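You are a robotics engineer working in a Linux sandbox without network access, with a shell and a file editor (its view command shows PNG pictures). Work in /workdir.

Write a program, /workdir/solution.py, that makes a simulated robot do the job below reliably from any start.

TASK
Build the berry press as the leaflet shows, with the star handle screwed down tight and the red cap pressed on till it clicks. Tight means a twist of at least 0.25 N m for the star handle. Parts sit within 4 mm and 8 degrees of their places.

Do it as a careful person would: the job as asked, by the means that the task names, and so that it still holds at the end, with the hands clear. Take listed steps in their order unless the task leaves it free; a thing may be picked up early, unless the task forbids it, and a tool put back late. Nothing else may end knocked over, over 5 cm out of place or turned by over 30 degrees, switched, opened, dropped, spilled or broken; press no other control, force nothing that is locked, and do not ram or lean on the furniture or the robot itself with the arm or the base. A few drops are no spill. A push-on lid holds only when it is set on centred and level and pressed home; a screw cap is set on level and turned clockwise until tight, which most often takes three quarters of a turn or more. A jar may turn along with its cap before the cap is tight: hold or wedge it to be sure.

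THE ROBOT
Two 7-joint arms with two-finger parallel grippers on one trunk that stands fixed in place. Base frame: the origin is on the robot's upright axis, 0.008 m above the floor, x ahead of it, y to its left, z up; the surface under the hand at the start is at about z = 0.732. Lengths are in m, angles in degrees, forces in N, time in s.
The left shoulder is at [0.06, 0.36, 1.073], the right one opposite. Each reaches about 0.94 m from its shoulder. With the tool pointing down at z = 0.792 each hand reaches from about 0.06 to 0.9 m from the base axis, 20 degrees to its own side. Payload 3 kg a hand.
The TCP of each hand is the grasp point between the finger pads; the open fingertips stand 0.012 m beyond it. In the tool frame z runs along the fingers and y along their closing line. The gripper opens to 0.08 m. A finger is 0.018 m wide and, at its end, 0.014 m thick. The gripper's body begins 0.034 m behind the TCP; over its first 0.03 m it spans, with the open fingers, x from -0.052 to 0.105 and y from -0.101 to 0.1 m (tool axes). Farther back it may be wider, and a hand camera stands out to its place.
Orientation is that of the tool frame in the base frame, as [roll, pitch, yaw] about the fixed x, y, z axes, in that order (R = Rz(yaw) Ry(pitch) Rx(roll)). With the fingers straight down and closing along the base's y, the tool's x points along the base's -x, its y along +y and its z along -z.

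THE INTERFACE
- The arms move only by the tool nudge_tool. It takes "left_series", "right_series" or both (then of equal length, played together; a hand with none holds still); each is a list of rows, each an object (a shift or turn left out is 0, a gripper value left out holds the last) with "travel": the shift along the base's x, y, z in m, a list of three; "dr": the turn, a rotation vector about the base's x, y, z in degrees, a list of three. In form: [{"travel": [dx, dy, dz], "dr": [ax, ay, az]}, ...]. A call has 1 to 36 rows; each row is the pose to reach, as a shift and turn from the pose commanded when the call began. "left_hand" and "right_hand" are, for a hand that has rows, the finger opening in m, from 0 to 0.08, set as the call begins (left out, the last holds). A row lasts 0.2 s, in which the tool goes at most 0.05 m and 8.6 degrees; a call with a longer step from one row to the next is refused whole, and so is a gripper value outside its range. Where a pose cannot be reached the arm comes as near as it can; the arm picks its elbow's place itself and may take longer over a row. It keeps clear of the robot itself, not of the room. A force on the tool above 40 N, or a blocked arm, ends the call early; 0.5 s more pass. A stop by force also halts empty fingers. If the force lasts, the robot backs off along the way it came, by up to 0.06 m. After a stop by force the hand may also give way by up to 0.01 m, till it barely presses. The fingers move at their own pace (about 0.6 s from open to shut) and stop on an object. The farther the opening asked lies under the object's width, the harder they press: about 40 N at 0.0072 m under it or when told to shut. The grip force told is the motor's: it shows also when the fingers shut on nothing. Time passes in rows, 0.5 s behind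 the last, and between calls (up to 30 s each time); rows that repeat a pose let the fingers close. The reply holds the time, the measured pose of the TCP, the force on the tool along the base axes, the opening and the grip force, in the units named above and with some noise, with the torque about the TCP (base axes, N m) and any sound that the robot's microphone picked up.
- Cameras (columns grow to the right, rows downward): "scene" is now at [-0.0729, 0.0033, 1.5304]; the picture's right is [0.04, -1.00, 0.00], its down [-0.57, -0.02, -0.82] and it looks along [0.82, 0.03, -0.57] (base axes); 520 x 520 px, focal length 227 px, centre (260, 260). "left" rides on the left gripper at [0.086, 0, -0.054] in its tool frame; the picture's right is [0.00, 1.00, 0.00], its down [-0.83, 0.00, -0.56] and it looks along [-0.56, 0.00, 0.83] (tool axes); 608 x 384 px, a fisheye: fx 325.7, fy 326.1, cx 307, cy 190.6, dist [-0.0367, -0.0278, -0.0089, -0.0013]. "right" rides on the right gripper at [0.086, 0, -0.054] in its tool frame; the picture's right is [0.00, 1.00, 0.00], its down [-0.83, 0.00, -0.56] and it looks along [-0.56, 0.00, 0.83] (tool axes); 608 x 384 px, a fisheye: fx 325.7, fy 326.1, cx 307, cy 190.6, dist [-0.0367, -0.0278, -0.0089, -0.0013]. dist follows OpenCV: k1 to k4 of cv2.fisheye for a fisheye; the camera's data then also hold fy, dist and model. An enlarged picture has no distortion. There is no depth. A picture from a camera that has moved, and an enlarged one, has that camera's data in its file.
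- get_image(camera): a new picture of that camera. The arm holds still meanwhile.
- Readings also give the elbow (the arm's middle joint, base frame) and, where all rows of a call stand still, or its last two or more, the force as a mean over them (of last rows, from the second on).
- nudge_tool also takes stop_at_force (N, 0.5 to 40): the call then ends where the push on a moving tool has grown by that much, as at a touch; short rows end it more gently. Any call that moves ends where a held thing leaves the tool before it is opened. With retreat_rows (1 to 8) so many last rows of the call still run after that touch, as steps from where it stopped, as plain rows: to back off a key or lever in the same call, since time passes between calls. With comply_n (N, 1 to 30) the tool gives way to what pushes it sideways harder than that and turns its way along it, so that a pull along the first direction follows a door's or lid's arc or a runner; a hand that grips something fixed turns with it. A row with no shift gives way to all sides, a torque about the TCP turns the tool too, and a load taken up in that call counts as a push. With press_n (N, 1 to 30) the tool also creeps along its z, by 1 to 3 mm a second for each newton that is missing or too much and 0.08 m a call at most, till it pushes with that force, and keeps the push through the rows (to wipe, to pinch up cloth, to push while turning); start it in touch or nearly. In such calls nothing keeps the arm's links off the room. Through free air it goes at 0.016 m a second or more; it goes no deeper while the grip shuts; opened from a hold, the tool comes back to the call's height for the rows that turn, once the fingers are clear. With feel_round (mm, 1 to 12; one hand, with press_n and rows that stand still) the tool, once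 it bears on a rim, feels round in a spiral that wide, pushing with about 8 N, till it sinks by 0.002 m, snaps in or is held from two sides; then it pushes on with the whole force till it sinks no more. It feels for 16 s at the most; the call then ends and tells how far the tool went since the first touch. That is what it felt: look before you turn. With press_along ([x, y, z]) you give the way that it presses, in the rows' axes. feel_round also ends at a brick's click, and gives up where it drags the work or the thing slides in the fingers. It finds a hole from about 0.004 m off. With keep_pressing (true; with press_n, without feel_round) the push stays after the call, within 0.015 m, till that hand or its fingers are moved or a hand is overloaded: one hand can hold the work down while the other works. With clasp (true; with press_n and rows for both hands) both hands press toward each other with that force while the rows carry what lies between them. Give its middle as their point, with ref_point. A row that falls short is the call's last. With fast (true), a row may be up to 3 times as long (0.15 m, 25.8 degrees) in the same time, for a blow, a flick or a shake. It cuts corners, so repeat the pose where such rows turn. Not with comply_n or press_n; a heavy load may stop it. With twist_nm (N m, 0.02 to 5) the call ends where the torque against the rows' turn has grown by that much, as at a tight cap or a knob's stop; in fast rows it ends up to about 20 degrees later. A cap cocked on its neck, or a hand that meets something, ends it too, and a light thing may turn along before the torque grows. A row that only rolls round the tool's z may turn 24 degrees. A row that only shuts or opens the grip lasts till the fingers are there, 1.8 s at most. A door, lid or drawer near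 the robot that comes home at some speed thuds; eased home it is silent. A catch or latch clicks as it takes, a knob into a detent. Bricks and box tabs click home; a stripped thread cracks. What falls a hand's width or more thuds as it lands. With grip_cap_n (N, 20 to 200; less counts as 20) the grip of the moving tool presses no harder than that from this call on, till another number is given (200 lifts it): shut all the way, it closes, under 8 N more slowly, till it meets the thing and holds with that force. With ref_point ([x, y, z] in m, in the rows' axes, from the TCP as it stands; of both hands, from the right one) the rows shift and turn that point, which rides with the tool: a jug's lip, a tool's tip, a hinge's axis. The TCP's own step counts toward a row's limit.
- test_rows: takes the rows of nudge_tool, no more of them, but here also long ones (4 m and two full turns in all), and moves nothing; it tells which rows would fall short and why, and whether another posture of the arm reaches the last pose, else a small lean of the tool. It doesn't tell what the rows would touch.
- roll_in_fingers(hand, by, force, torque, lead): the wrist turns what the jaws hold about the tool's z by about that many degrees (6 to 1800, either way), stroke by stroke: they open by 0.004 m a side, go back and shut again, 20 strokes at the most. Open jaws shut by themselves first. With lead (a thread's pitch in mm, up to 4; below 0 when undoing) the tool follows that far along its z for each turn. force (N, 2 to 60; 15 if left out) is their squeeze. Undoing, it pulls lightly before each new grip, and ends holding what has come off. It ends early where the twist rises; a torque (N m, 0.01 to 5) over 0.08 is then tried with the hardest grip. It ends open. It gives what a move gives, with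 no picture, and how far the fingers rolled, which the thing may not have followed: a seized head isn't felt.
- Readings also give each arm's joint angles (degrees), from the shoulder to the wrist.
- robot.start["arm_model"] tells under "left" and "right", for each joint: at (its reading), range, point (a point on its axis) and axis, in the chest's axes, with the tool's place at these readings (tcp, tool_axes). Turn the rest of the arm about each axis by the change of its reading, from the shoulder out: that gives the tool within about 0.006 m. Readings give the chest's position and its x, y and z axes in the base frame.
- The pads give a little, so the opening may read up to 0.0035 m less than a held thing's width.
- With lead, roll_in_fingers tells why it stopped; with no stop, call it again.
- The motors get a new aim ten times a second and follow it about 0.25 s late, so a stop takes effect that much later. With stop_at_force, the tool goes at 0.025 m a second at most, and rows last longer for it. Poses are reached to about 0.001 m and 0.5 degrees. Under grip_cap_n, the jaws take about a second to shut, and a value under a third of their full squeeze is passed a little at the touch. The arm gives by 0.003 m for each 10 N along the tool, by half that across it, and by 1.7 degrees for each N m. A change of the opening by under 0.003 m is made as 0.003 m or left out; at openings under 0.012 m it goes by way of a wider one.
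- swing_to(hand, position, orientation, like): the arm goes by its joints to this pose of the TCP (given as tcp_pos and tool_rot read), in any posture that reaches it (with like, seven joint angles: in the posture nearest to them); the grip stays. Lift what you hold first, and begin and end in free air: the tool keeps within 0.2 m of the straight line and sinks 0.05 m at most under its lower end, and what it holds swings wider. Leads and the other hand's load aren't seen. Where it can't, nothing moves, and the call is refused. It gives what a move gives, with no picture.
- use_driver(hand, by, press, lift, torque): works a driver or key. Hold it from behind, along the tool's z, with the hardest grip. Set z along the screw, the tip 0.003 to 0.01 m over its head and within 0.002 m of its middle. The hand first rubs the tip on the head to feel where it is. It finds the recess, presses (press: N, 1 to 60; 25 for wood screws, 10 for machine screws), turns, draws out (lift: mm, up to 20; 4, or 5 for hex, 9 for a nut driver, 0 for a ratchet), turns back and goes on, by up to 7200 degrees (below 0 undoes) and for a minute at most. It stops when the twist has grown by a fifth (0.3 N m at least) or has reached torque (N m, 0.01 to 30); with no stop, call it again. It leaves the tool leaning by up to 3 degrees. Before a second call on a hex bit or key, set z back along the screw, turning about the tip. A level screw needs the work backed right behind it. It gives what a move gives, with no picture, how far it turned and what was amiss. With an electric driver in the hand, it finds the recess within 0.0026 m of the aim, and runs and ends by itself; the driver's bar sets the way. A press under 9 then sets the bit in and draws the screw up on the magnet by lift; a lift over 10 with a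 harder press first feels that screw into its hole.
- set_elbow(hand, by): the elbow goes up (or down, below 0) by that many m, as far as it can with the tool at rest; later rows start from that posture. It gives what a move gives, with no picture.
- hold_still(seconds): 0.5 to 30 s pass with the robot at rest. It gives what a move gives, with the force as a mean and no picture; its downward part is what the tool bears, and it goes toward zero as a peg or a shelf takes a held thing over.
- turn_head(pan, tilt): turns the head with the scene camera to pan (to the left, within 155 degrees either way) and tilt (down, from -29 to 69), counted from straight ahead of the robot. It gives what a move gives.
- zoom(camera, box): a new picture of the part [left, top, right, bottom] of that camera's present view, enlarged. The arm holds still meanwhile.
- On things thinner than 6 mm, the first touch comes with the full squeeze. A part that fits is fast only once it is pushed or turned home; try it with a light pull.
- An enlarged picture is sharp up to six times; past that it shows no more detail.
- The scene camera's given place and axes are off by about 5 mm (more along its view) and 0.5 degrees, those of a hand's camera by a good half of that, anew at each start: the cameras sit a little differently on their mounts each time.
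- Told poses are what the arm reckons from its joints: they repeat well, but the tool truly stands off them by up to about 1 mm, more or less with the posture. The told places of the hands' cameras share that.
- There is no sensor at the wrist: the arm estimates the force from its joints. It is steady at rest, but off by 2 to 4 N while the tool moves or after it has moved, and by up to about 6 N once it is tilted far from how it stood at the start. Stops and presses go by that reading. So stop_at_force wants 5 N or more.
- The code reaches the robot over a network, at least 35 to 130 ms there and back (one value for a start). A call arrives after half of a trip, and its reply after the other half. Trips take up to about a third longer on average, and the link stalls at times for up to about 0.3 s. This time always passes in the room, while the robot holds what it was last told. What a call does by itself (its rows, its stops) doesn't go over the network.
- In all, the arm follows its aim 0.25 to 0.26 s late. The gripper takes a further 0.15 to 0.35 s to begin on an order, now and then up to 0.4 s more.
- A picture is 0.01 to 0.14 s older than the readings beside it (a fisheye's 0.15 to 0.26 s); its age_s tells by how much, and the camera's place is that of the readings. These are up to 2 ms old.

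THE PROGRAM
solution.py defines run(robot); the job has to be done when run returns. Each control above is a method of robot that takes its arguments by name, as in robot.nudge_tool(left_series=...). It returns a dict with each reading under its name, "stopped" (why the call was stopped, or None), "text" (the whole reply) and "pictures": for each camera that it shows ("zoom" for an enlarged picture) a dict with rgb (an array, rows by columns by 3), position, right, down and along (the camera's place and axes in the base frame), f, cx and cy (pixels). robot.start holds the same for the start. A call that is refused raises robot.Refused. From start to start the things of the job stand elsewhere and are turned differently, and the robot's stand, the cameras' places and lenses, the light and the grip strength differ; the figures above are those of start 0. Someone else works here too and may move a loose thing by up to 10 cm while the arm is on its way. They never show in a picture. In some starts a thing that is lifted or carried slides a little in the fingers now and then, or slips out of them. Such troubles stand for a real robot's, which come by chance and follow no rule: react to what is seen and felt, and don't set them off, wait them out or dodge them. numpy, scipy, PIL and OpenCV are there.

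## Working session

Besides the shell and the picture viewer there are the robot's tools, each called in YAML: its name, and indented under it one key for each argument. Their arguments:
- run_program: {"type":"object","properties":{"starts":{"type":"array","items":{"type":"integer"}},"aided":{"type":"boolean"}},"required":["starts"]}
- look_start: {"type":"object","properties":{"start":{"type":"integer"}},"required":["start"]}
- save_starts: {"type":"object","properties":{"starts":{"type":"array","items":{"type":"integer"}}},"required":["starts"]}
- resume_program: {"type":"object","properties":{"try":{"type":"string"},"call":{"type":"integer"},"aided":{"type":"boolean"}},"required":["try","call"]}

Start 0 reads:
time_s: 0.0
left_tcp_pos: [0.5519, 0.2935, 1.0769]
left_tool_rot: [180.0, -0.1, 180.0]
left_contact_force: [0.0, 0.0, 0.0]
left_torque: [0.0, 0.0, 0.0]
left_width: 0.0799
left_grip_force: 0.0
left_joint angles: [4.0, -8.9, 3.5, 127.9, 0.7, 61.1, 7.2]
left_elbow: [0.0921, 0.353, 1.3979]
right_tcp_pos: [0.5987, -0.2524, 1.096]
right_tool_rot: [180.0, 0.0, -180.0]
right_contact_force: [0.0, 0.0, 0.0]
right_torque: [0.0, 0.0, 0.0]
right_width: 0.0799
right_grip_force: 0.0
right_joint angles: [6.4, -0.8, 4.9, 115.6, 0.1, 65.1, 11.3]
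right_elbow: [0.1371, -0.3438, 1.3899]
chest position: [-0.0001, 0.0, 1.073]
chest axes: [[1.0, 0.0003, 0.0], [-0.0003, 1.0, 0.0], [0.0, 0.0, 1.0]]
head pan, tilt: [2.1, 34.6]
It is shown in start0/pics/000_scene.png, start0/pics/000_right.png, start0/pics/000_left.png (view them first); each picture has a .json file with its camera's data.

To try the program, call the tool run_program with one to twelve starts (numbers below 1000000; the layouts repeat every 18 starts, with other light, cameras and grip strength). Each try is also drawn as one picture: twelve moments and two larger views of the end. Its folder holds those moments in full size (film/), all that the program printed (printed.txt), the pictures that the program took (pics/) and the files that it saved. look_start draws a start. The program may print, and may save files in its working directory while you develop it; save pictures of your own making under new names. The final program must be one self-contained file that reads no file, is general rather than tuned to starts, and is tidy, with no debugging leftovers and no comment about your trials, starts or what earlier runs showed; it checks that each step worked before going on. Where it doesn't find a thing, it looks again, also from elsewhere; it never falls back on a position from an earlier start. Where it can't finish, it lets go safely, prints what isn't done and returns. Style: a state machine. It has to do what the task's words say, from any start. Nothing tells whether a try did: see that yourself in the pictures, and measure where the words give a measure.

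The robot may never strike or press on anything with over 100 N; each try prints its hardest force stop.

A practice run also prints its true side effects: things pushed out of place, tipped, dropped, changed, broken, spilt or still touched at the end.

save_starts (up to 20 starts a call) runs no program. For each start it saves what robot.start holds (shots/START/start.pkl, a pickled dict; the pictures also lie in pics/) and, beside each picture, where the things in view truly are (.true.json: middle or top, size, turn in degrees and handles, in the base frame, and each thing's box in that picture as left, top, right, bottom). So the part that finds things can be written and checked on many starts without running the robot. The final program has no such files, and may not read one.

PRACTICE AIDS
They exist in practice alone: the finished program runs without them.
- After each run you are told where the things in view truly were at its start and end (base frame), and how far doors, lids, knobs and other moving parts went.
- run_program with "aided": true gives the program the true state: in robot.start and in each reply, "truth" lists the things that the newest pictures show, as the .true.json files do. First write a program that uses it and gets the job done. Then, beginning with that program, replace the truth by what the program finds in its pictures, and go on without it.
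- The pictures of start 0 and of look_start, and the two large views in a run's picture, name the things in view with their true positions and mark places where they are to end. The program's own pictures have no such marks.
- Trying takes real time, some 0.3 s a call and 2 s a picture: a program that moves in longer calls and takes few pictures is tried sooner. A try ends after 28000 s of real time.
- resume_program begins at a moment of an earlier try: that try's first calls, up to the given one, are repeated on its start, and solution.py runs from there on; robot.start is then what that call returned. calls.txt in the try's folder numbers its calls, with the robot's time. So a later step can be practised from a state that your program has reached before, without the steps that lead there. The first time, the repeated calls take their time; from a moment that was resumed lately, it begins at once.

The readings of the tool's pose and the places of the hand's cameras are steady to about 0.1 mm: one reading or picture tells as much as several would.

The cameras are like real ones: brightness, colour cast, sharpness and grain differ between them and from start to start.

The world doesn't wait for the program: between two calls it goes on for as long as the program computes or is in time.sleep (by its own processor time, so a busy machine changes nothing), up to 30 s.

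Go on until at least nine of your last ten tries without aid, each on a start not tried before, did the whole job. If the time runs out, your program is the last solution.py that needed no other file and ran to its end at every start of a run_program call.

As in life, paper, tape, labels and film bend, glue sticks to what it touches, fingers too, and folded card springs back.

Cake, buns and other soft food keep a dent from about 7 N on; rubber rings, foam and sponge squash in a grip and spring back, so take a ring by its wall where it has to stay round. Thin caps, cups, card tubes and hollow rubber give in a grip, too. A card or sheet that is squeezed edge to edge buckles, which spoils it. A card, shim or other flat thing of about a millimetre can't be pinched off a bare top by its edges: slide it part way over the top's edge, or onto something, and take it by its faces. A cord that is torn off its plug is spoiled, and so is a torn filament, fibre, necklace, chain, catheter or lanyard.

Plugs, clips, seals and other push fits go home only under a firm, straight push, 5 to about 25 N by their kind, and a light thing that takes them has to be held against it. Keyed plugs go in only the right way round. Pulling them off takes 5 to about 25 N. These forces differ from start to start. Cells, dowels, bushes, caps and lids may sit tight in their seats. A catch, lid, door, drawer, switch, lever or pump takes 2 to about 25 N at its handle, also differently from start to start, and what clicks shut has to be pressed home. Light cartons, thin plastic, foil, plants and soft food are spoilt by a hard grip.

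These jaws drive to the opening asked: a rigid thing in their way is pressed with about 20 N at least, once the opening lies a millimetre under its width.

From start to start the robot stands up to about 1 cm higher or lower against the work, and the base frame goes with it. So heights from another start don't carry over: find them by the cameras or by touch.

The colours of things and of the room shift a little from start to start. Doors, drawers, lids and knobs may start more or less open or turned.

```bash
cd /workdir; ls -laR . | head -50; cat start0/pics/*.json; nproc; free -g; python3 -V
```

```text
.:
total 16
drwxr-xr-x  4 agent agent 4096 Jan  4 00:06 .
drwxr-xr-x 22 root  root  4096 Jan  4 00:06 ..
drwxr-xr-x  2 agent agent 4096 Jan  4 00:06 pics
drwxr-xr-x  3 agent agent 4096 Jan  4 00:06 start0

./pics:
total 8
drwxr-xr-x 2 agent agent 4096 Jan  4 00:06 .
drwxr-xr-x 4 agent agent 4096 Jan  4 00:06 ..

./start0:
total 12
drwxr-xr-x 3 agent agent 4096 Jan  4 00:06 .
drwxr-xr-x 4 agent agent 4096 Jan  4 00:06 ..
drwxr-xr-x 2 agent agent 4096 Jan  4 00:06 pics

./start0/pics:
total 1076
drwxr-xr-x 2 agent agent   4096 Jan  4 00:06 .
drwxr-xr-x 3 agent agent   4096 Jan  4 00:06 ..
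-rw-r--r-- 1 agent agent    275 Jan  1  1970 000_left.json
-rw-r--r-- 1 agent agent 371565 Jan  1  1970 000_left.png
-rw-r--r-- 1 agent agent    274 Jan  1  1970 000_right.json
-rw-r--r-- 1 agent agent 318934 Jan  1  1970 000_right.png
-rw-r--r-- 1 agent agent    197 Jan  1  1970 000_scene.json
-rw-r--r-- 1 agent agent 387511 Jan  1  1970 000_scene.png
{"position": [0.4654, 0.2927, 1.1318], "right": [-0.0005, 1.0, -0.0002], "down": [0.8275, 0.0006, 0.5615], "along": [0.5615, 0.0002, -0.8275], "f": 325.7, "cx": 307.0, "cy": 190.6, "fy": 326.1, "dist": [-0.0367, -0.0278, -0.0089, -0.0013], "model": "fisheye", "age_s": 0.167}{"position": [0.513, -0.2513, 1.1491], "right": [0.0004, 1.0, 0.0002], "down": [0.8271, -0.0004, 0.5621], "along": [0.5621, -0.0001, -0.8271], "f": 325.7, "cx": 307.0, "cy": 190.6, "fy": 326.1, "dist": [-0.0367, -0.0278, -0.0089, -0.0013], "model": "fisheye", "age_s": 0.23}{"position": [-0.0729, 0.0033, 1.5304], "right": [0.0365, -0.9993, 0.0], "down": [-0.5676, -0.0207, -0.823], "along": [0.8225, 0.0301, -0.568], "f": 227.3, "cx": 260.0, "cy": 260.0, "age_s": 0.116}2
               total        used        free      shared  buff/cache   available
Mem:               3           0           3           0           0           3
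Swap:              0           0           0
Python 3.13.15
```

View /workdir/start0/pics/000_scene.png

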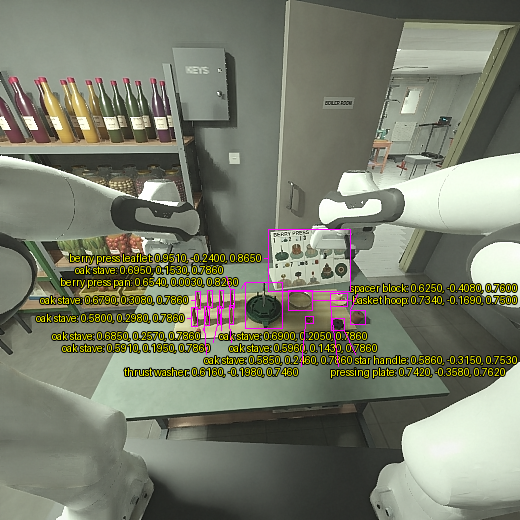

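View /workdir/start0/pics/000_right.png

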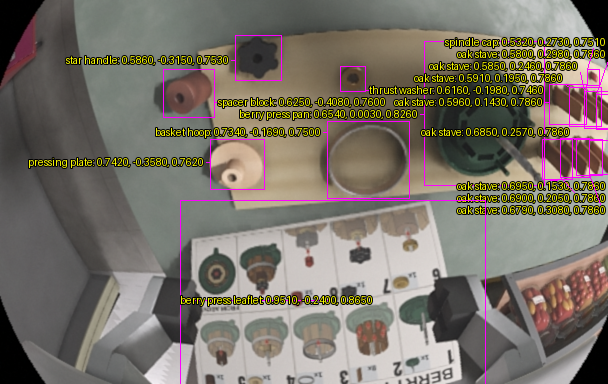

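View /workdir/start0/pics/000_left.png

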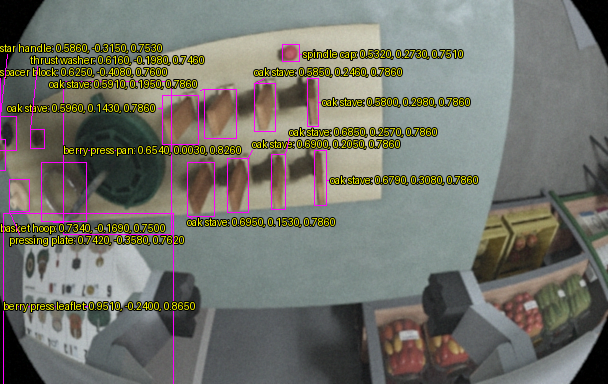

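save_starts:
  starts: [0,1,2,3,4,5,6,7,8,9,10,11,12,13,14,15,16,17]

```text
shots/0: start.pkl, pics/000_scene.true.json, pics/000_right.true.json, pics/000_left.true.json
shots/1: start.pkl, pics/000_scene.true.json, pics/000_right.true.json, pics/000_left.true.json
shots/2: start.pkl, pics/000_scene.true.json, pics/000_right.true.json, pics/000_left.true.json
shots/3: start.pkl, pics/000_scene.true.json, pics/000_right.true.json, pics/000_left.true.json
shots/4: start.pkl, pics/000_scene.true.json, pics/000_right.true.json, pics/000_left.true.json
shots/5: start.pkl, pics/000_scene.true.json, pics/000_right.true.json, pics/000_left.true.json
shots/6: start.pkl, pics/000_scene.true.json, pics/000_right.true.json, pics/000_left.true.json
shots/7: start.pkl, pics/000_scene.true.json, pics/000_right.true.json, pics/000_left.true.json
shots/8: start.pkl, pics/000_scene.true.json, pics/000_right.true.json, pics/000_left.true.json
shots/9: start.pkl, pics/000_scene.true.json, pics/000_right.true.json, pics/000_left.true.json
shots/10: start.pkl, pics/000_scene.true.json, pics/000_right.true.json, pics/000_left.true.json
shots/11: start.pkl, pics/000_scene.true.json, pics/000_right.true.json, pics/000_left.true.json
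shots/12: start.pkl, pics/000_scene.true.json, pics/000_right.true.json, pics/000_left.true.json
shots/13: start.pkl, pics/000_scene.true.json, pics/000_right.true.json, pics/000_left.true.json
shots/14: start.pkl, pics/000_scene.true.json, pics/000_right.true.json, pics/000_left.true.json
shots/15: start.pkl, pics/000_scene.true.json, pics/000_right.true.json, pics/000_left.true.json
shots/16: start.pkl, pics/000_scene.true.json, pics/000_right.true.json, pics/000_left.true.json
shots/17: start.pkl, pics/000_scene.true.json, pics/000_right.true.json, pics/000_left.true.json
```

```bash
cd /workdir; ls -R shots | head -30; cat shots/0/pics/*.true.json; pip list 2>/dev/null
```

```text
shots:
0
1
10
11
12
13
14
15
16
17
2
3
4
5
6
7
8
9

shots/0:
pics
start.pkl

shots/0/pics:
000_left.json
000_left.png
000_left.true.json
000_right.json
000_right.png
{"time_s": 0.0, "things": [{"name": "berry press pan", "centre": [0.654, 0.003, 0.826], "size": [0.168, 0.192, 0.17], "yaw": -84.0, "tilt": 0, "foot_top_z": [0.741, 0.911], "box": [63, 81, 171, 234]}, {"name": "oak stave", "centre": [0.695, 0.153, 0.786], "size": [0.009, 0.029, 0.09], "yaw": -84.0, "tilt": 0, "foot_top_z": [0.741, 0.831], "box": [187, 162, 214, 216]}, {"name": "oak stave", "centre": [0.69, 0.205, 0.786], "size": [0.009, 0.029, 0.09], "yaw": -84.0, "tilt": 0, "foot_top_z": [0.741, 0.831], "box": [227, 158, 248, 212]}, {"name": "oak stave", "centre": [0.685, 0.257, 0.786], "size": [0.009, 0.029, 0.09], "yaw": -84.0, "tilt": 0, "foot_top_z": [0.741, 0.831], "box": [271, 154, 285, 209]}, {"name": "oak stave", "centre": [0.679, 0.308, 0.786], "size": [0.009, 0.029, 0.09], "yaw": -84.0, "tilt": 0, "foot_top_z": [0.741, 0.831], "box": [314, 150, 326, 205]}, {"name": "oak stave", "centre": [0.596, 0.143, 0.786], "size":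 [0.009, 0.029, 0.09], "yaw": -84.0, "tilt": 0, "foot_top_z": [0.741, 0.831], "box": [162, 95, 198, 144]}, {"name": "oak stave", "centre": [0.591, 0.195, 0.786], "size": [0.009, 0.029, 0.09], "yaw": -84.0, "tilt": 0, "foot_top_z": [0.741, 0.831], "box": [204, 89, 236, 138]}, {"name": "oak stave", "centre": [0.585, 0.246, 0.786], "size": [0.009, 0.029, 0.09], "yaw": -84.0, "tilt": 0, "foot_top_z": [0.741, 0.831], "box": [254, 83, 275, 131]}, {"name": "oak stave", "centre": [0.58, 0.298, 0.786], "size": [0.009, 0.029, 0.09], "yaw": -84.0, "tilt": 0, "foot_top_z": [0.741, 0.831], "box": [307, 78, 318, 126]}, {"name": "basket hoop", "centre": [0.734, -0.169, 0.75], "size": [0.116, 0.116, 0.018], "yaw": -84.0, "tilt": 0, "foot_top_z": [0.741, 0.759], "box": [41, 162, 86, 221]}, {"name": "pressing plate", "centre": [0.742, -0.358, 0.762], "size": [0.078, 0.078, 0.042], "yaw": -84.0, "tilt": 0, "foot_top_z": [0.741, 0.783], "box": [9, 179, 29, 211]}, {"name": "spacer block", "centre": [0.625, -0.408, 0.76], "size": [0.046, 0.046, 0.044], "yaw": 82.0, "tilt": 16, "foot_top_z": [0.731, 0.788], "box": [-13, 139, 5, 170]}, {"name": "thrust washer", "centre": [0.616, -0.198, 0.746], "size": [0.03, 0.03, 0.01], "yaw": 47.0, "tilt": 0, "foot_top_z": [0.741, 0.751], "box": [30, 129, 44, 148]}, {"name": "star handle", "centre": [0.586, -0.315, 0.753], "size": [0.054, 0.049, 0.024], "yaw": 3.0, "tilt": 0, "foot_top_z": [0.741, 0.765], "box": [-2, 116, 16, 150]}, {"name": "spindle cap", "centre": [0.532, 0.273, 0.751], "size": [0.018, 0.018, 0.02], "yaw": -131.0, "tilt": 0, "foot_top_z": [0.741, 0.761], "box": [282, 44, 299, 61]}, {"name": "berry press leaflet", "centre": [0.951, -0.24, 0.865], "size": [0.42, 0.193, 0.265], "yaw": -78.0, "tilt": 0, "foot_top_z": [0.732, 0.998], "box": [3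, 213, 173, 396]}]}{"time_s": 0.0, "things": [{"name": "berry press pan", "centre": [0.654, 0.003, 0.826], "size": [0.168, 0.192, 0.17], "yaw": -84.0, "tilt": 0, "foot_top_z": [0.741, 0.911], "box": [424, 41, 544, 185]}, {"name": "oak stave", "centre": [0.695, 0.153, 0.786], "size": [0.009, 0.029, 0.09], "yaw": -84.0, "tilt": 0, "foot_top_z": [0.741, 0.831], "box": [542, 139, 572, 179]}, {"name": "oak stave", "centre": [0.69, 0.205, 0.786], "size": [0.009, 0.029, 0.09], "yaw": -84.0, "tilt": 0, "foot_top_z": [0.741, 0.831], "box": [560, 138, 589, 177]}, {"name": "oak stave", "centre": [0.685, 0.257, 0.786], "size": [0.009, 0.029, 0.09], "yaw": -84.0, "tilt": 0, "foot_top_z": [0.741, 0.831], "box": [576, 139, 602, 175]}, {"name": "oak stave", "centre": [0.679, 0.308, 0.786], "size": [0.009, 0.029, 0.09], "yaw": -84.0, "tilt": 0, "foot_top_z": [0.741, 0.831], "box": [589, 140, 612, 174]}, {"name": "oak stave", "centre": [0.596, 0.143, 0.786], "size": [0.009, 0.029, 0.09], "yaw": -84.0, "tilt": 0, "foot_top_z": [0.741, 0.831], "box": [549, 84, 586, 124]}, {"name": "oak stave", "centre": [0.591, 0.195, 0.786], "size": [0.009, 0.029, 0.09], "yaw": -84.0, "tilt": 0, "foot_top_z": [0.741, 0.831], "box": [569, 87, 601, 126]}, {"name": "oak stave", "centre": [0.585, 0.246, 0.786], "size": [0.009, 0.029, 0.09], "yaw": -84.0, "tilt": 0, "foot_top_z": [0.741, 0.831], "box": [584, 91, 612, 128]}, {"name": "oak stave", "centre": [0.58, 0.298, 0.786], "size": [0.009, 0.029, 0.09], "yaw": -84.0, "tilt": 0, "foot_top_z": [0.741, 0.831], "box": [596, 94, 621, 129]}, {"name": "basket hoop", "centre": [0.734, -0.169, 0.75], "size": [0.116, 0.116, 0.018], "yaw": -84.0, "tilt": 0, "foot_top_z": [0.741, 0.759], "box": [327, 121, 409, 198]}, {"name": "pressing plate", "centre": [0.742, -0.358,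 0.762], "size": [0.078, 0.078, 0.042], "yaw": -84.0, "tilt": 0, "foot_top_z": [0.741, 0.783], "box": [210, 139, 264, 189]}, {"name": "spacer block", "centre": [0.625, -0.408, 0.76], "size": [0.046, 0.046, 0.044], "yaw": 82.0, "tilt": 16, "foot_top_z": [0.731, 0.788], "box": [163, 69, 214, 117]}, {"name": "thrust washer", "centre": [0.616, -0.198, 0.746], "size": [0.03, 0.03, 0.01], "yaw": 47.0, "tilt": 0, "foot_top_z": [0.741, 0.751], "box": [340, 66, 365, 91]}, {"name": "star handle", "centre": [0.586, -0.315, 0.753], "size": [0.054, 0.049, 0.024], "yaw": 3.0, "tilt": 0, "foot_top_z": [0.741, 0.765], "box": [235, 35, 281, 80]}, {"name": "spindle cap", "centre": [0.532, 0.273, 0.751], "size": [0.018, 0.018, 0.02], "yaw": -131.0, "tilt": 0, "foot_top_z": [0.741, 0.761], "box": [587, 69, 599, 85]}, {"name": "berry press leaflet", "centre": [0.951, -0.24, 0.865], "size": [0.42, 0.193, 0.265], "yaw": -78.0, "tilt": 0, "foot_top_z": [0.732, 0.998], "box": [180, 200, 485, 403]}]}{"time_s": 0.0, "things": [{"name": "berry press pan", "centre": [0.654, 0.003, 0.826], "size": [0.168, 0.192, 0.17], "yaw": -84.0, "tilt": 0, "foot_top_z": [0.741, 0.911], "box": [245, 282, 282, 328]}, {"name": "oak stave", "centre": [0.695, 0.153, 0.786], "size": [0.009, 0.029, 0.09], "yaw": -84.0, "tilt": 0, "foot_top_z": [0.741, 0.831], "box": [230, 289, 234, 307]}, {"name": "oak stave", "centre": [0.69, 0.205, 0.786], "size": [0.009, 0.029, 0.09], "yaw": -84.0, "tilt": 0, "foot_top_z": [0.741, 0.831], "box": [219, 290, 223, 308]}, {"name": "oak stave", "centre": [0.685, 0.257, 0.786], "size": [0.009, 0.029, 0.09], "yaw": -84.0, "tilt": 0, "foot_top_z": [0.741, 0.831], "box": [207, 290, 212, 307]}, {"name": "oak stave", "centre": [0.679, 0.308, 0.786], "size": [0.009, 0.029, 0.09], "yaw": -84.0, "tilt":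 0, "foot_top_z": [0.741, 0.831], "box": [195, 291, 200, 309]}, {"name": "oak stave", "centre": [0.596, 0.143, 0.786], "size": [0.009, 0.029, 0.09], "yaw": -84.0, "tilt": 0, "foot_top_z": [0.741, 0.831], "box": [229, 305, 233, 324]}, {"name": "oak stave", "centre": [0.591, 0.195, 0.786], "size": [0.009, 0.029, 0.09], "yaw": -84.0, "tilt": 0, "foot_top_z": [0.741, 0.831], "box": [217, 306, 221, 324]}, {"name": "oak stave", "centre": [0.585, 0.246, 0.786], "size": [0.009, 0.029, 0.09], "yaw": -84.0, "tilt": 0, "foot_top_z": [0.741, 0.831], "box": [204, 306, 209, 325]}, {"name": "oak stave", "centre": [0.58, 0.298, 0.786], "size": [0.009, 0.029, 0.09], "yaw": -84.0, "tilt": 0, "foot_top_z": [0.741, 0.831], "box": [191, 307, 197, 326]}, {"name": "basket hoop", "centre": [0.734, -0.169, 0.75], "size": [0.116, 0.116, 0.018], "yaw": -84.0, "tilt": 0, "foot_top_z": [0.741, 0.759], "box": [288, 290, 312, 310]}, {"name": "pressing plate", "centre": [0.742, -0.358, 0.762], "size": [0.078, 0.078, 0.042], "yaw": -84.0, "tilt": 0, "foot_top_z": [0.741, 0.783], "box": [330, 293, 347, 306]}, {"name": "spacer block", "centre": [0.625, -0.408, 0.76], "size": [0.046, 0.046, 0.044], "yaw": 82.0, "tilt": 16, "foot_top_z": [0.731, 0.788], "box": [350, 310, 365, 324]}, {"name": "thrust washer", "centre": [0.616, -0.198, 0.746], "size": [0.03, 0.03, 0.01], "yaw": 47.0, "tilt": 0, "foot_top_z": [0.741, 0.751], "box": [305, 316, 313, 323]}, {"name": "star handle", "centre": [0.586, -0.315, 0.753], "size": [0.054, 0.049, 0.024], "yaw": 3.0, "tilt": 0, "foot_top_z": [0.741, 0.765], "box": [331, 318, 344, 330]}, {"name": "spindle cap", "centre": [0.532, 0.273, 0.751], "size": [0.018, 0.018, 0.02], "yaw": -131.0, "tilt": 0, "foot_top_z": [0.741, 0.761]}, {"name": "berry press leaflet", "centre": [0.951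, -0.24, 0.865], "size": [0.42, 0.193, 0.265], "yaw": -78.0, "tilt": 0, "foot_top_z": [0.732, 0.998], "box": [268, 229, 350, 291]}]}
```

```bash
cd /workdir; cat > tab.py <<'E'
import json,pickle,numpy as np
for s in range(18):
    th={}
    allt=[]
    for c in ['scene','left','right']:
        for t in json.load(open(f'shots/{s}/pics/000_{c}.true.json'))['things']:
            th[(t['name'],tuple(t['centre']))]=t
    st=pickle.load(open(f'shots/{s}/start.pkl','rb'))
    print('---',s,st['left_tcp_pos'],st['right_tcp_pos'],st.get('head pan, tilt'))
    for k,t in th.items():
        print('  ',t['name'],t['centre'],t['size'],t['yaw'],t['tilt'],t['foot_top_z'],[ (a,b) for a,b in t.items() if a not in('name','centre','size','yaw','tilt','foot_top_z','box')])
print({k:v for k,v in st.items() if k!='pictures'})
E
python3 tab.py > tab.txt; head -70 tab.txt; tail -1 tab.txt; python3 -c "import cv2,scipy,numpy;print(cv2.__version__,scipy.__version__,numpy.__version__)"
```

```text
--- 0 [0.5519, 0.2935, 1.0769] [0.5987, -0.2524, 1.096] [2.1, 34.6]
   berry press pan [0.654, 0.003, 0.826] [0.168, 0.192, 0.17] -84.0 0 [0.741, 0.911] []
   oak stave [0.695, 0.153, 0.786] [0.009, 0.029, 0.09] -84.0 0 [0.741, 0.831] []
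   oak stave [0.69, 0.205, 0.786] [0.009, 0.029, 0.09] -84.0 0 [0.741, 0.831] []
   oak stave [0.685, 0.257, 0.786] [0.009, 0.029, 0.09] -84.0 0 [0.741, 0.831] []
   oak stave [0.679, 0.308, 0.786] [0.009, 0.029, 0.09] -84.0 0 [0.741, 0.831] []
   oak stave [0.596, 0.143, 0.786] [0.009, 0.029, 0.09] -84.0 0 [0.741, 0.831] []
   oak stave [0.591, 0.195, 0.786] [0.009, 0.029, 0.09] -84.0 0 [0.741, 0.831] []
   oak stave [0.585, 0.246, 0.786] [0.009, 0.029, 0.09] -84.0 0 [0.741, 0.831] []
   oak stave [0.58, 0.298, 0.786] [0.009, 0.029, 0.09] -84.0 0 [0.741, 0.831] []
   basket hoop [0.734, -0.169, 0.75] [0.116, 0.116, 0.018] -84.0 0 [0.741, 0.759] []
   pressing plate [0.742, -0.358, 0.762] [0.078, 0.078, 0.042] -84.0 0 [0.741, 0.783] []
   spacer block [0.625, -0.408, 0.76] [0.046, 0.046, 0.044] 82.0 16 [0.731, 0.788] []
   thrust washer [0.616, -0.198, 0.746] [0.03, 0.03, 0.01] 47.0 0 [0.741, 0.751] []
   star handle [0.586, -0.315, 0.753] [0.054, 0.049, 0.024] 3.0 0 [0.741, 0.765] []
   spindle cap [0.532, 0.273, 0.751] [0.018, 0.018, 0.02] -131.0 0 [0.741, 0.761] []
   berry press leaflet [0.951, -0.24, 0.865] [0.42, 0.193, 0.265] -78.0 0 [0.732, 0.998] []
--- 1 [0.4897, 0.319, 1.0254] [0.6148, -0.1651, 1.0946] [7.5, 33.9]
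   berry press pan [0.739, 0.089, 0.831] [0.168, 0.192, 0.17] -86.0 0 [0.746, 0.916] []
   oak stave [0.785, 0.238, 0.791] [0.009, 0.029, 0.09] -86.0 0 [0.746, 0.836] []
   oak stave [0.781, 0.29, 0.791] [0.009, 0.029, 0.09] -86.0 0 [0.746, 0.836] []
   oak stave [0.777, 0.342, 0.791] [0.009, 0.029, 0.09] -86.0 0 [0.746, 0.836] []
   oak stave [0.773, 0.394, 0.791] [0.009, 0.029, 0.09] -86.0 0 [0.746, 0.836] []
   oak stave [0.685, 0.231, 0.791] [0.009, 0.029, 0.09] -86.0 0 [0.746, 0.836] []
   oak stave [0.681, 0.283, 0.791] [0.009, 0.029, 0.09] -86.0 0 [0.746, 0.836] []
   oak stave [0.677, 0.335, 0.791] [0.009, 0.029, 0.09] -86.0 0 [0.746, 0.836] []
   oak stave [0.673, 0.386, 0.791] [0.009, 0.029, 0.09] -86.0 0 [0.746, 0.836] []
   basket hoop [0.814, -0.085, 0.755] [0.116, 0.116, 0.018] -86.0 0 [0.746, 0.764] []
   pressing plate [0.87, -0.23, 0.767] [0.078, 0.078, 0.042] -37.0 0 [0.746, 0.788] []
   spacer block [0.657, -0.06, 0.768] [0.046, 0.046, 0.044] 113.0 0 [0.746, 0.79] []
   thrust washer [0.71, -0.187, 0.751] [0.03, 0.03, 0.01] 30.0 0 [0.746, 0.756] []
   star handle [0.635, -0.309, 0.749] [0.054, 0.049, 0.024] 26.0 2 [0.736, 0.763] []
   spindle cap [0.63, 0.346, 0.756] [0.018, 0.018, 0.02] -91.0 0 [0.746, 0.766] []
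   press parts board [0.746, 0.09, 0.748] [0.78, 0.256, 0.023] -86.0 0 [0.737, 0.76] []
--- 2 [0.6626, 0.1968, 1.0789] [0.4566, -0.2545, 1.0605] [-1.8, 35.3]
   berry press pan [0.654, -0.01, 0.833] [0.168, 0.192, 0.17] 174.0 0 [0.748, 0.918] []
   oak stave [0.725, 0.129, 0.793] [0.009, 0.029, 0.09] -96.0 0 [0.748, 0.838] []
   oak stave [0.731, 0.181, 0.793] [0.009, 0.029, 0.09] -96.0 0 [0.748, 0.838] []
   oak stave [0.736, 0.232, 0.793] [0.009, 0.029, 0.09] -96.0 0 [0.748, 0.838] []
   oak stave [0.742, 0.284, 0.793] [0.009, 0.029, 0.09] -96.0 0 [0.748, 0.838] []
   oak stave [0.625, 0.14, 0.793] [0.009, 0.029, 0.09] -96.0 0 [0.748, 0.838] []
   oak stave [0.631, 0.192, 0.793] [0.009, 0.029, 0.09] -96.0 0 [0.748, 0.838] []
   oak stave [0.637, 0.243, 0.793] [0.009, 0.029, 0.09] -96.0 0 [0.748, 0.838] []
   oak stave [0.643, 0.295, 0.793] [0.009, 0.029, 0.09] -96.0 0 [0.748, 0.838] []
   basket hoop [0.703, -0.218, 0.757] [0.116, 0.116, 0.018] -94.0 0 [0.748, 0.766] []
   pressing plate [0.712, -0.403, 0.769] [0.078, 0.078, 0.042] 155.0 0 [0.748, 0.79] []
   spacer block [0.488, -0.309, 0.768] [0.046, 0.046, 0.044] 148.0 23 [0.735, 0.8] []
   thrust washer [0.598, -0.241, 0.753] [0.03, 0.03, 0.01] 84.0 0 [0.748, 0.758] []
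   star handle [0.605, -0.324, 0.76] [0.054, 0.049, 0.024] -87.0 0 [0.748, 0.772] []
   spindle cap [0.688, 0.212, 0.758] [0.018, 0.018, 0.02] 153.0 0 [0.748, 0.768] []
   press parts board [0.659, -0.01, 0.75] [0.78, 0.256, 0.023] -96.0 0 [0.739, 0.762] []
--- 3 [0.5204, 0.3839, 1.06] [0.6512, -0.1891, 0.9905] [2.6, 38.6]
   berry press pan [0.696, 0.09, 0.827] [0.168, 0.192, 0.17] -92.0 0 [0.742, 0.912] []
   oak stave [0.757, 0.233, 0.787] [0.009, 0.029, 0.09] -92.0 0 [0.742, 0.832] []
   oak stave [0.759, 0.285, 0.787] [0.009, 0.029, 0.09] -92.0 0 [0.742, 0.832] []
   oak stave [0.76, 0.337, 0.787] [0.009, 0.029, 0.09] -92.0 0 [0.742, 0.832] []
   oak stave [0.762, 0.389, 0.787] [0.009, 0.029, 0.09] -92.0 0 [0.742, 0.832] []
   oak stave [0.657, 0.236, 0.787] [0.009, 0.029, 0.09] -92.0 0 [0.742, 0.832] []
   oak stave [0.659, 0.288, 0.787] [0.009, 0.029, 0.09] -92.0 0 [0.742, 0.832] []
   oak stave [0.66, 0.34, 0.787] [0.009, 0.029, 0.09] -92.0 0 [0.742, 0.832] []
   oak stave [0.662, 0.392, 0.787] [0.009, 0.029, 0.09] -92.0 0 [0.742, 0.832] []
   basket hoop [0.781, -0.109, 0.751] [0.116, 0.116, 0.018] -7.0 0 [0.742, 0.76] []
   pressing plate [0.713, -0.266, 0.763] [0.078, 0.078, 0.042] -81.0 0 [0.742, 0.784] []
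   spacer block [0.575, -0.043, 0.764] [0.046, 0.046, 0.044] 61.0 0 [0.742, 0.786] []
   thrust washer [0.658, -0.078, 0.747] [0.03, 0.03, 0.01] 77.0 0 [0.742, 0.752] []
   star handle [0.593, -0.212, 0.754] [0.054, 0.049, 0.024] 15.0 0 [0.742, 0.766] []
   spindle cap [0.699, 0.318, 0.752] [0.018, 0.018, 0.02] -85.0 0 [0.742, 0.762] []
   berry press leaflet [0.964, -0.173, 0.865] [0.42, 0.193, 0.265] -93.0 0 [0.733, 0.998] []
--- 4 [0.3557, 0.6585, 1.0735] [0.6688, -0.1858, 1.0879] [2.9, 30.1]
   berry press pan [0.791, 0.044, 0.827] [0.168, 0.192, 0.17] -93.0 0 [0.742, 0.912] []
{'stopped': None, 'text': 'time_s: 0.0\nleft_tcp_pos: [0.529, 0.4322, 1.1158]\nleft_tool_rot: [180.0, 0.0, 180.0]\nleft_contact_force: [0.0, 0.0, 0.0]\nleft_torque: [0.0, 0.0, 0.0]\nleft_width: 0.0799\nleft_grip_force: 0.0\nleft_joint angles: [-7.8, -14.4, -0.9, 127.8, -0.2, 66.6, -8.5]\nleft_elbow: [0.0611, 0.3611, 1.4]\nright_tcp_pos: [0.4059, -0.0645, 1.1056]\nright_tool_rot: [179.8, 0.1, 179.9]\nright_contact_force: [0.0, 0.0, 0.0]\nright_torque: [0.0, 0.0, 0.0]\nright_width: 0.0799\nright_grip_force: 0.0\nright_joint angles: [32.0, -17.8, 7.8, 132.5, 2.7, 65.0, 38.4]\nright_elbow: [0.038, -0.3601, 1.3992]\nchest position: [-0.0001, -0.0001, 1.0731]\nchest axes: [[1.0, 0.0, 0.0], [0.0, 1.0, 0.0], [0.0, 0.0, 1.0]]\nhead pan, tilt: [9.9, 39.0]', 'time_s': 0.0, 'left_tcp_pos': [0.529, 0.4322, 1.1158], 'left_tool_rot': [180.0, 0.0, 180.0], 'left_contact_force': [0.0, 0.0, 0.0], 'left_torque': [0.0, 0.0, 0.0], 'left_width': 0.0799, 'left_grip_force': 0.0, 'left_joint angles': [-7.8, -14.4, -0.9, 127.8, -0.2, 66.6, -8.5], 'left_elbow': [0.0611, 0.3611, 1.4], 'right_tcp_pos': [0.4059, -0.0645, 1.1056], 'right_tool_rot': [179.8, 0.1, 179.9], 'right_contact_force': [0.0, 0.0, 0.0], 'right_torque':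 [0.0, 0.0, 0.0], 'right_width': 0.0799, 'right_grip_force': 0.0, 'right_joint angles': [32.0, -17.8, 7.8, 132.5, 2.7, 65.0, 38.4], 'right_elbow': [0.038, -0.3601, 1.3992], 'chest position': [-0.0001, -0.0001, 1.0731], 'chest axes': [[1.0, 0.0, 0.0], [0.0, 1.0, 0.0], [0.0, 0.0, 1.0]], 'head pan, tilt': [9.9, 39.0], 'arm_model': {'left': {'at': [-7.77, -14.4, -0.91, 127.78, -0.25, 66.64, -8.54], 'range': [[-164.0, 164.0], [-99.0, 99.0], [-164.0, 164.0], [6.0, 174.0], [-164.0, 164.0], [-33.0, 179.0], [-209.0, 119.0]], 'point': [[0.06, 0.36, 0.0], [0.06, 0.36, 0.0], [-0.0178, 0.3494, 0.3061], [0.0611, 0.3615, 0.3266], [0.442, 0.4191, 0.2499], [0.442, 0.4191, 0.2499], [0.529, 0.4322, 0.1429]], 'axis': [[0.0, 0.0, -1.0], [-0.1351, 0.9908, 0.0], [0.2463, 0.0336, -0.9686], [-0.1504, 0.9886, -0.004], [-0.9077, -0.1365, 0.3969], [-0.1487, 0.9889, 0.0], [0.0004, 0.0001, 1.0]], 'slides': [False, False, False, False, False, False, False], 'tcp': [0.5289, 0.4322, 0.0429], 'tool_axes': [[-1.0, -0.0002, 0.0005], [-0.0002, 1.0, -0.0001], [-0.0004, -0.0001, -1.0]]}, 'right': {'at': [31.95, -17.79, 7.85, 132.48, 2.72, 65.01, 38.41], 'range': [[-164.0, 164.0], [-99.0, 99.0], [-164.0, 164.0], [6.0, 174.0], [-164.0, 164.0], [-33.0, 179.0], [-209.0, 119.0]], 'point': [[0.06, -0.36, 0.0], [0.06, -0.36, 0.0], [-0.0219, -0.4111, 0.3009], [0.0382, -0.3603, 0.3259], [0.3364, -0.1198, 0.2394], [0.3364, -0.1198, 0.2394], [0.4056, -0.065, 0.1327]], 'axis': [[0.0, 0.0, 1.0], [-0.5292, 0.8485, 0.0], [-0.2592, -0.1617, 0.9522], [-0.6346, 0.7717, -0.0417], [0.7121, 0.5628, -0.4198], [-0.6196, 0.7849, 0.0014], [0.0015, 0.003, -1.0]], 'slides': [False, False, False, False, False, False, False], 'tcp': [0.4058, -0.0647, 0.0327], 'tool_axes': [[-1.0, 0.0022, -0.0015], [0.0022, 1.0, 0.003], [0.0015, 0.003, -1.0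]]}}}
4.12.0 1.16.1 2.3.5
```

```bash
cd /workdir; python3 - <<'E'
from PIL import Image
W=Image.new('RGB',(3*600,6*260))
for s in range(18):
    im=Image.open(f'shots/{s}/pics/000_scene.png').crop((110,215,410,345)).resize((600,260),Image.LANCZOS)
    W.paste(im,((s%3)*600,(s//3)*260))
W.save('all.png')
E
```

```text
(no output)
```

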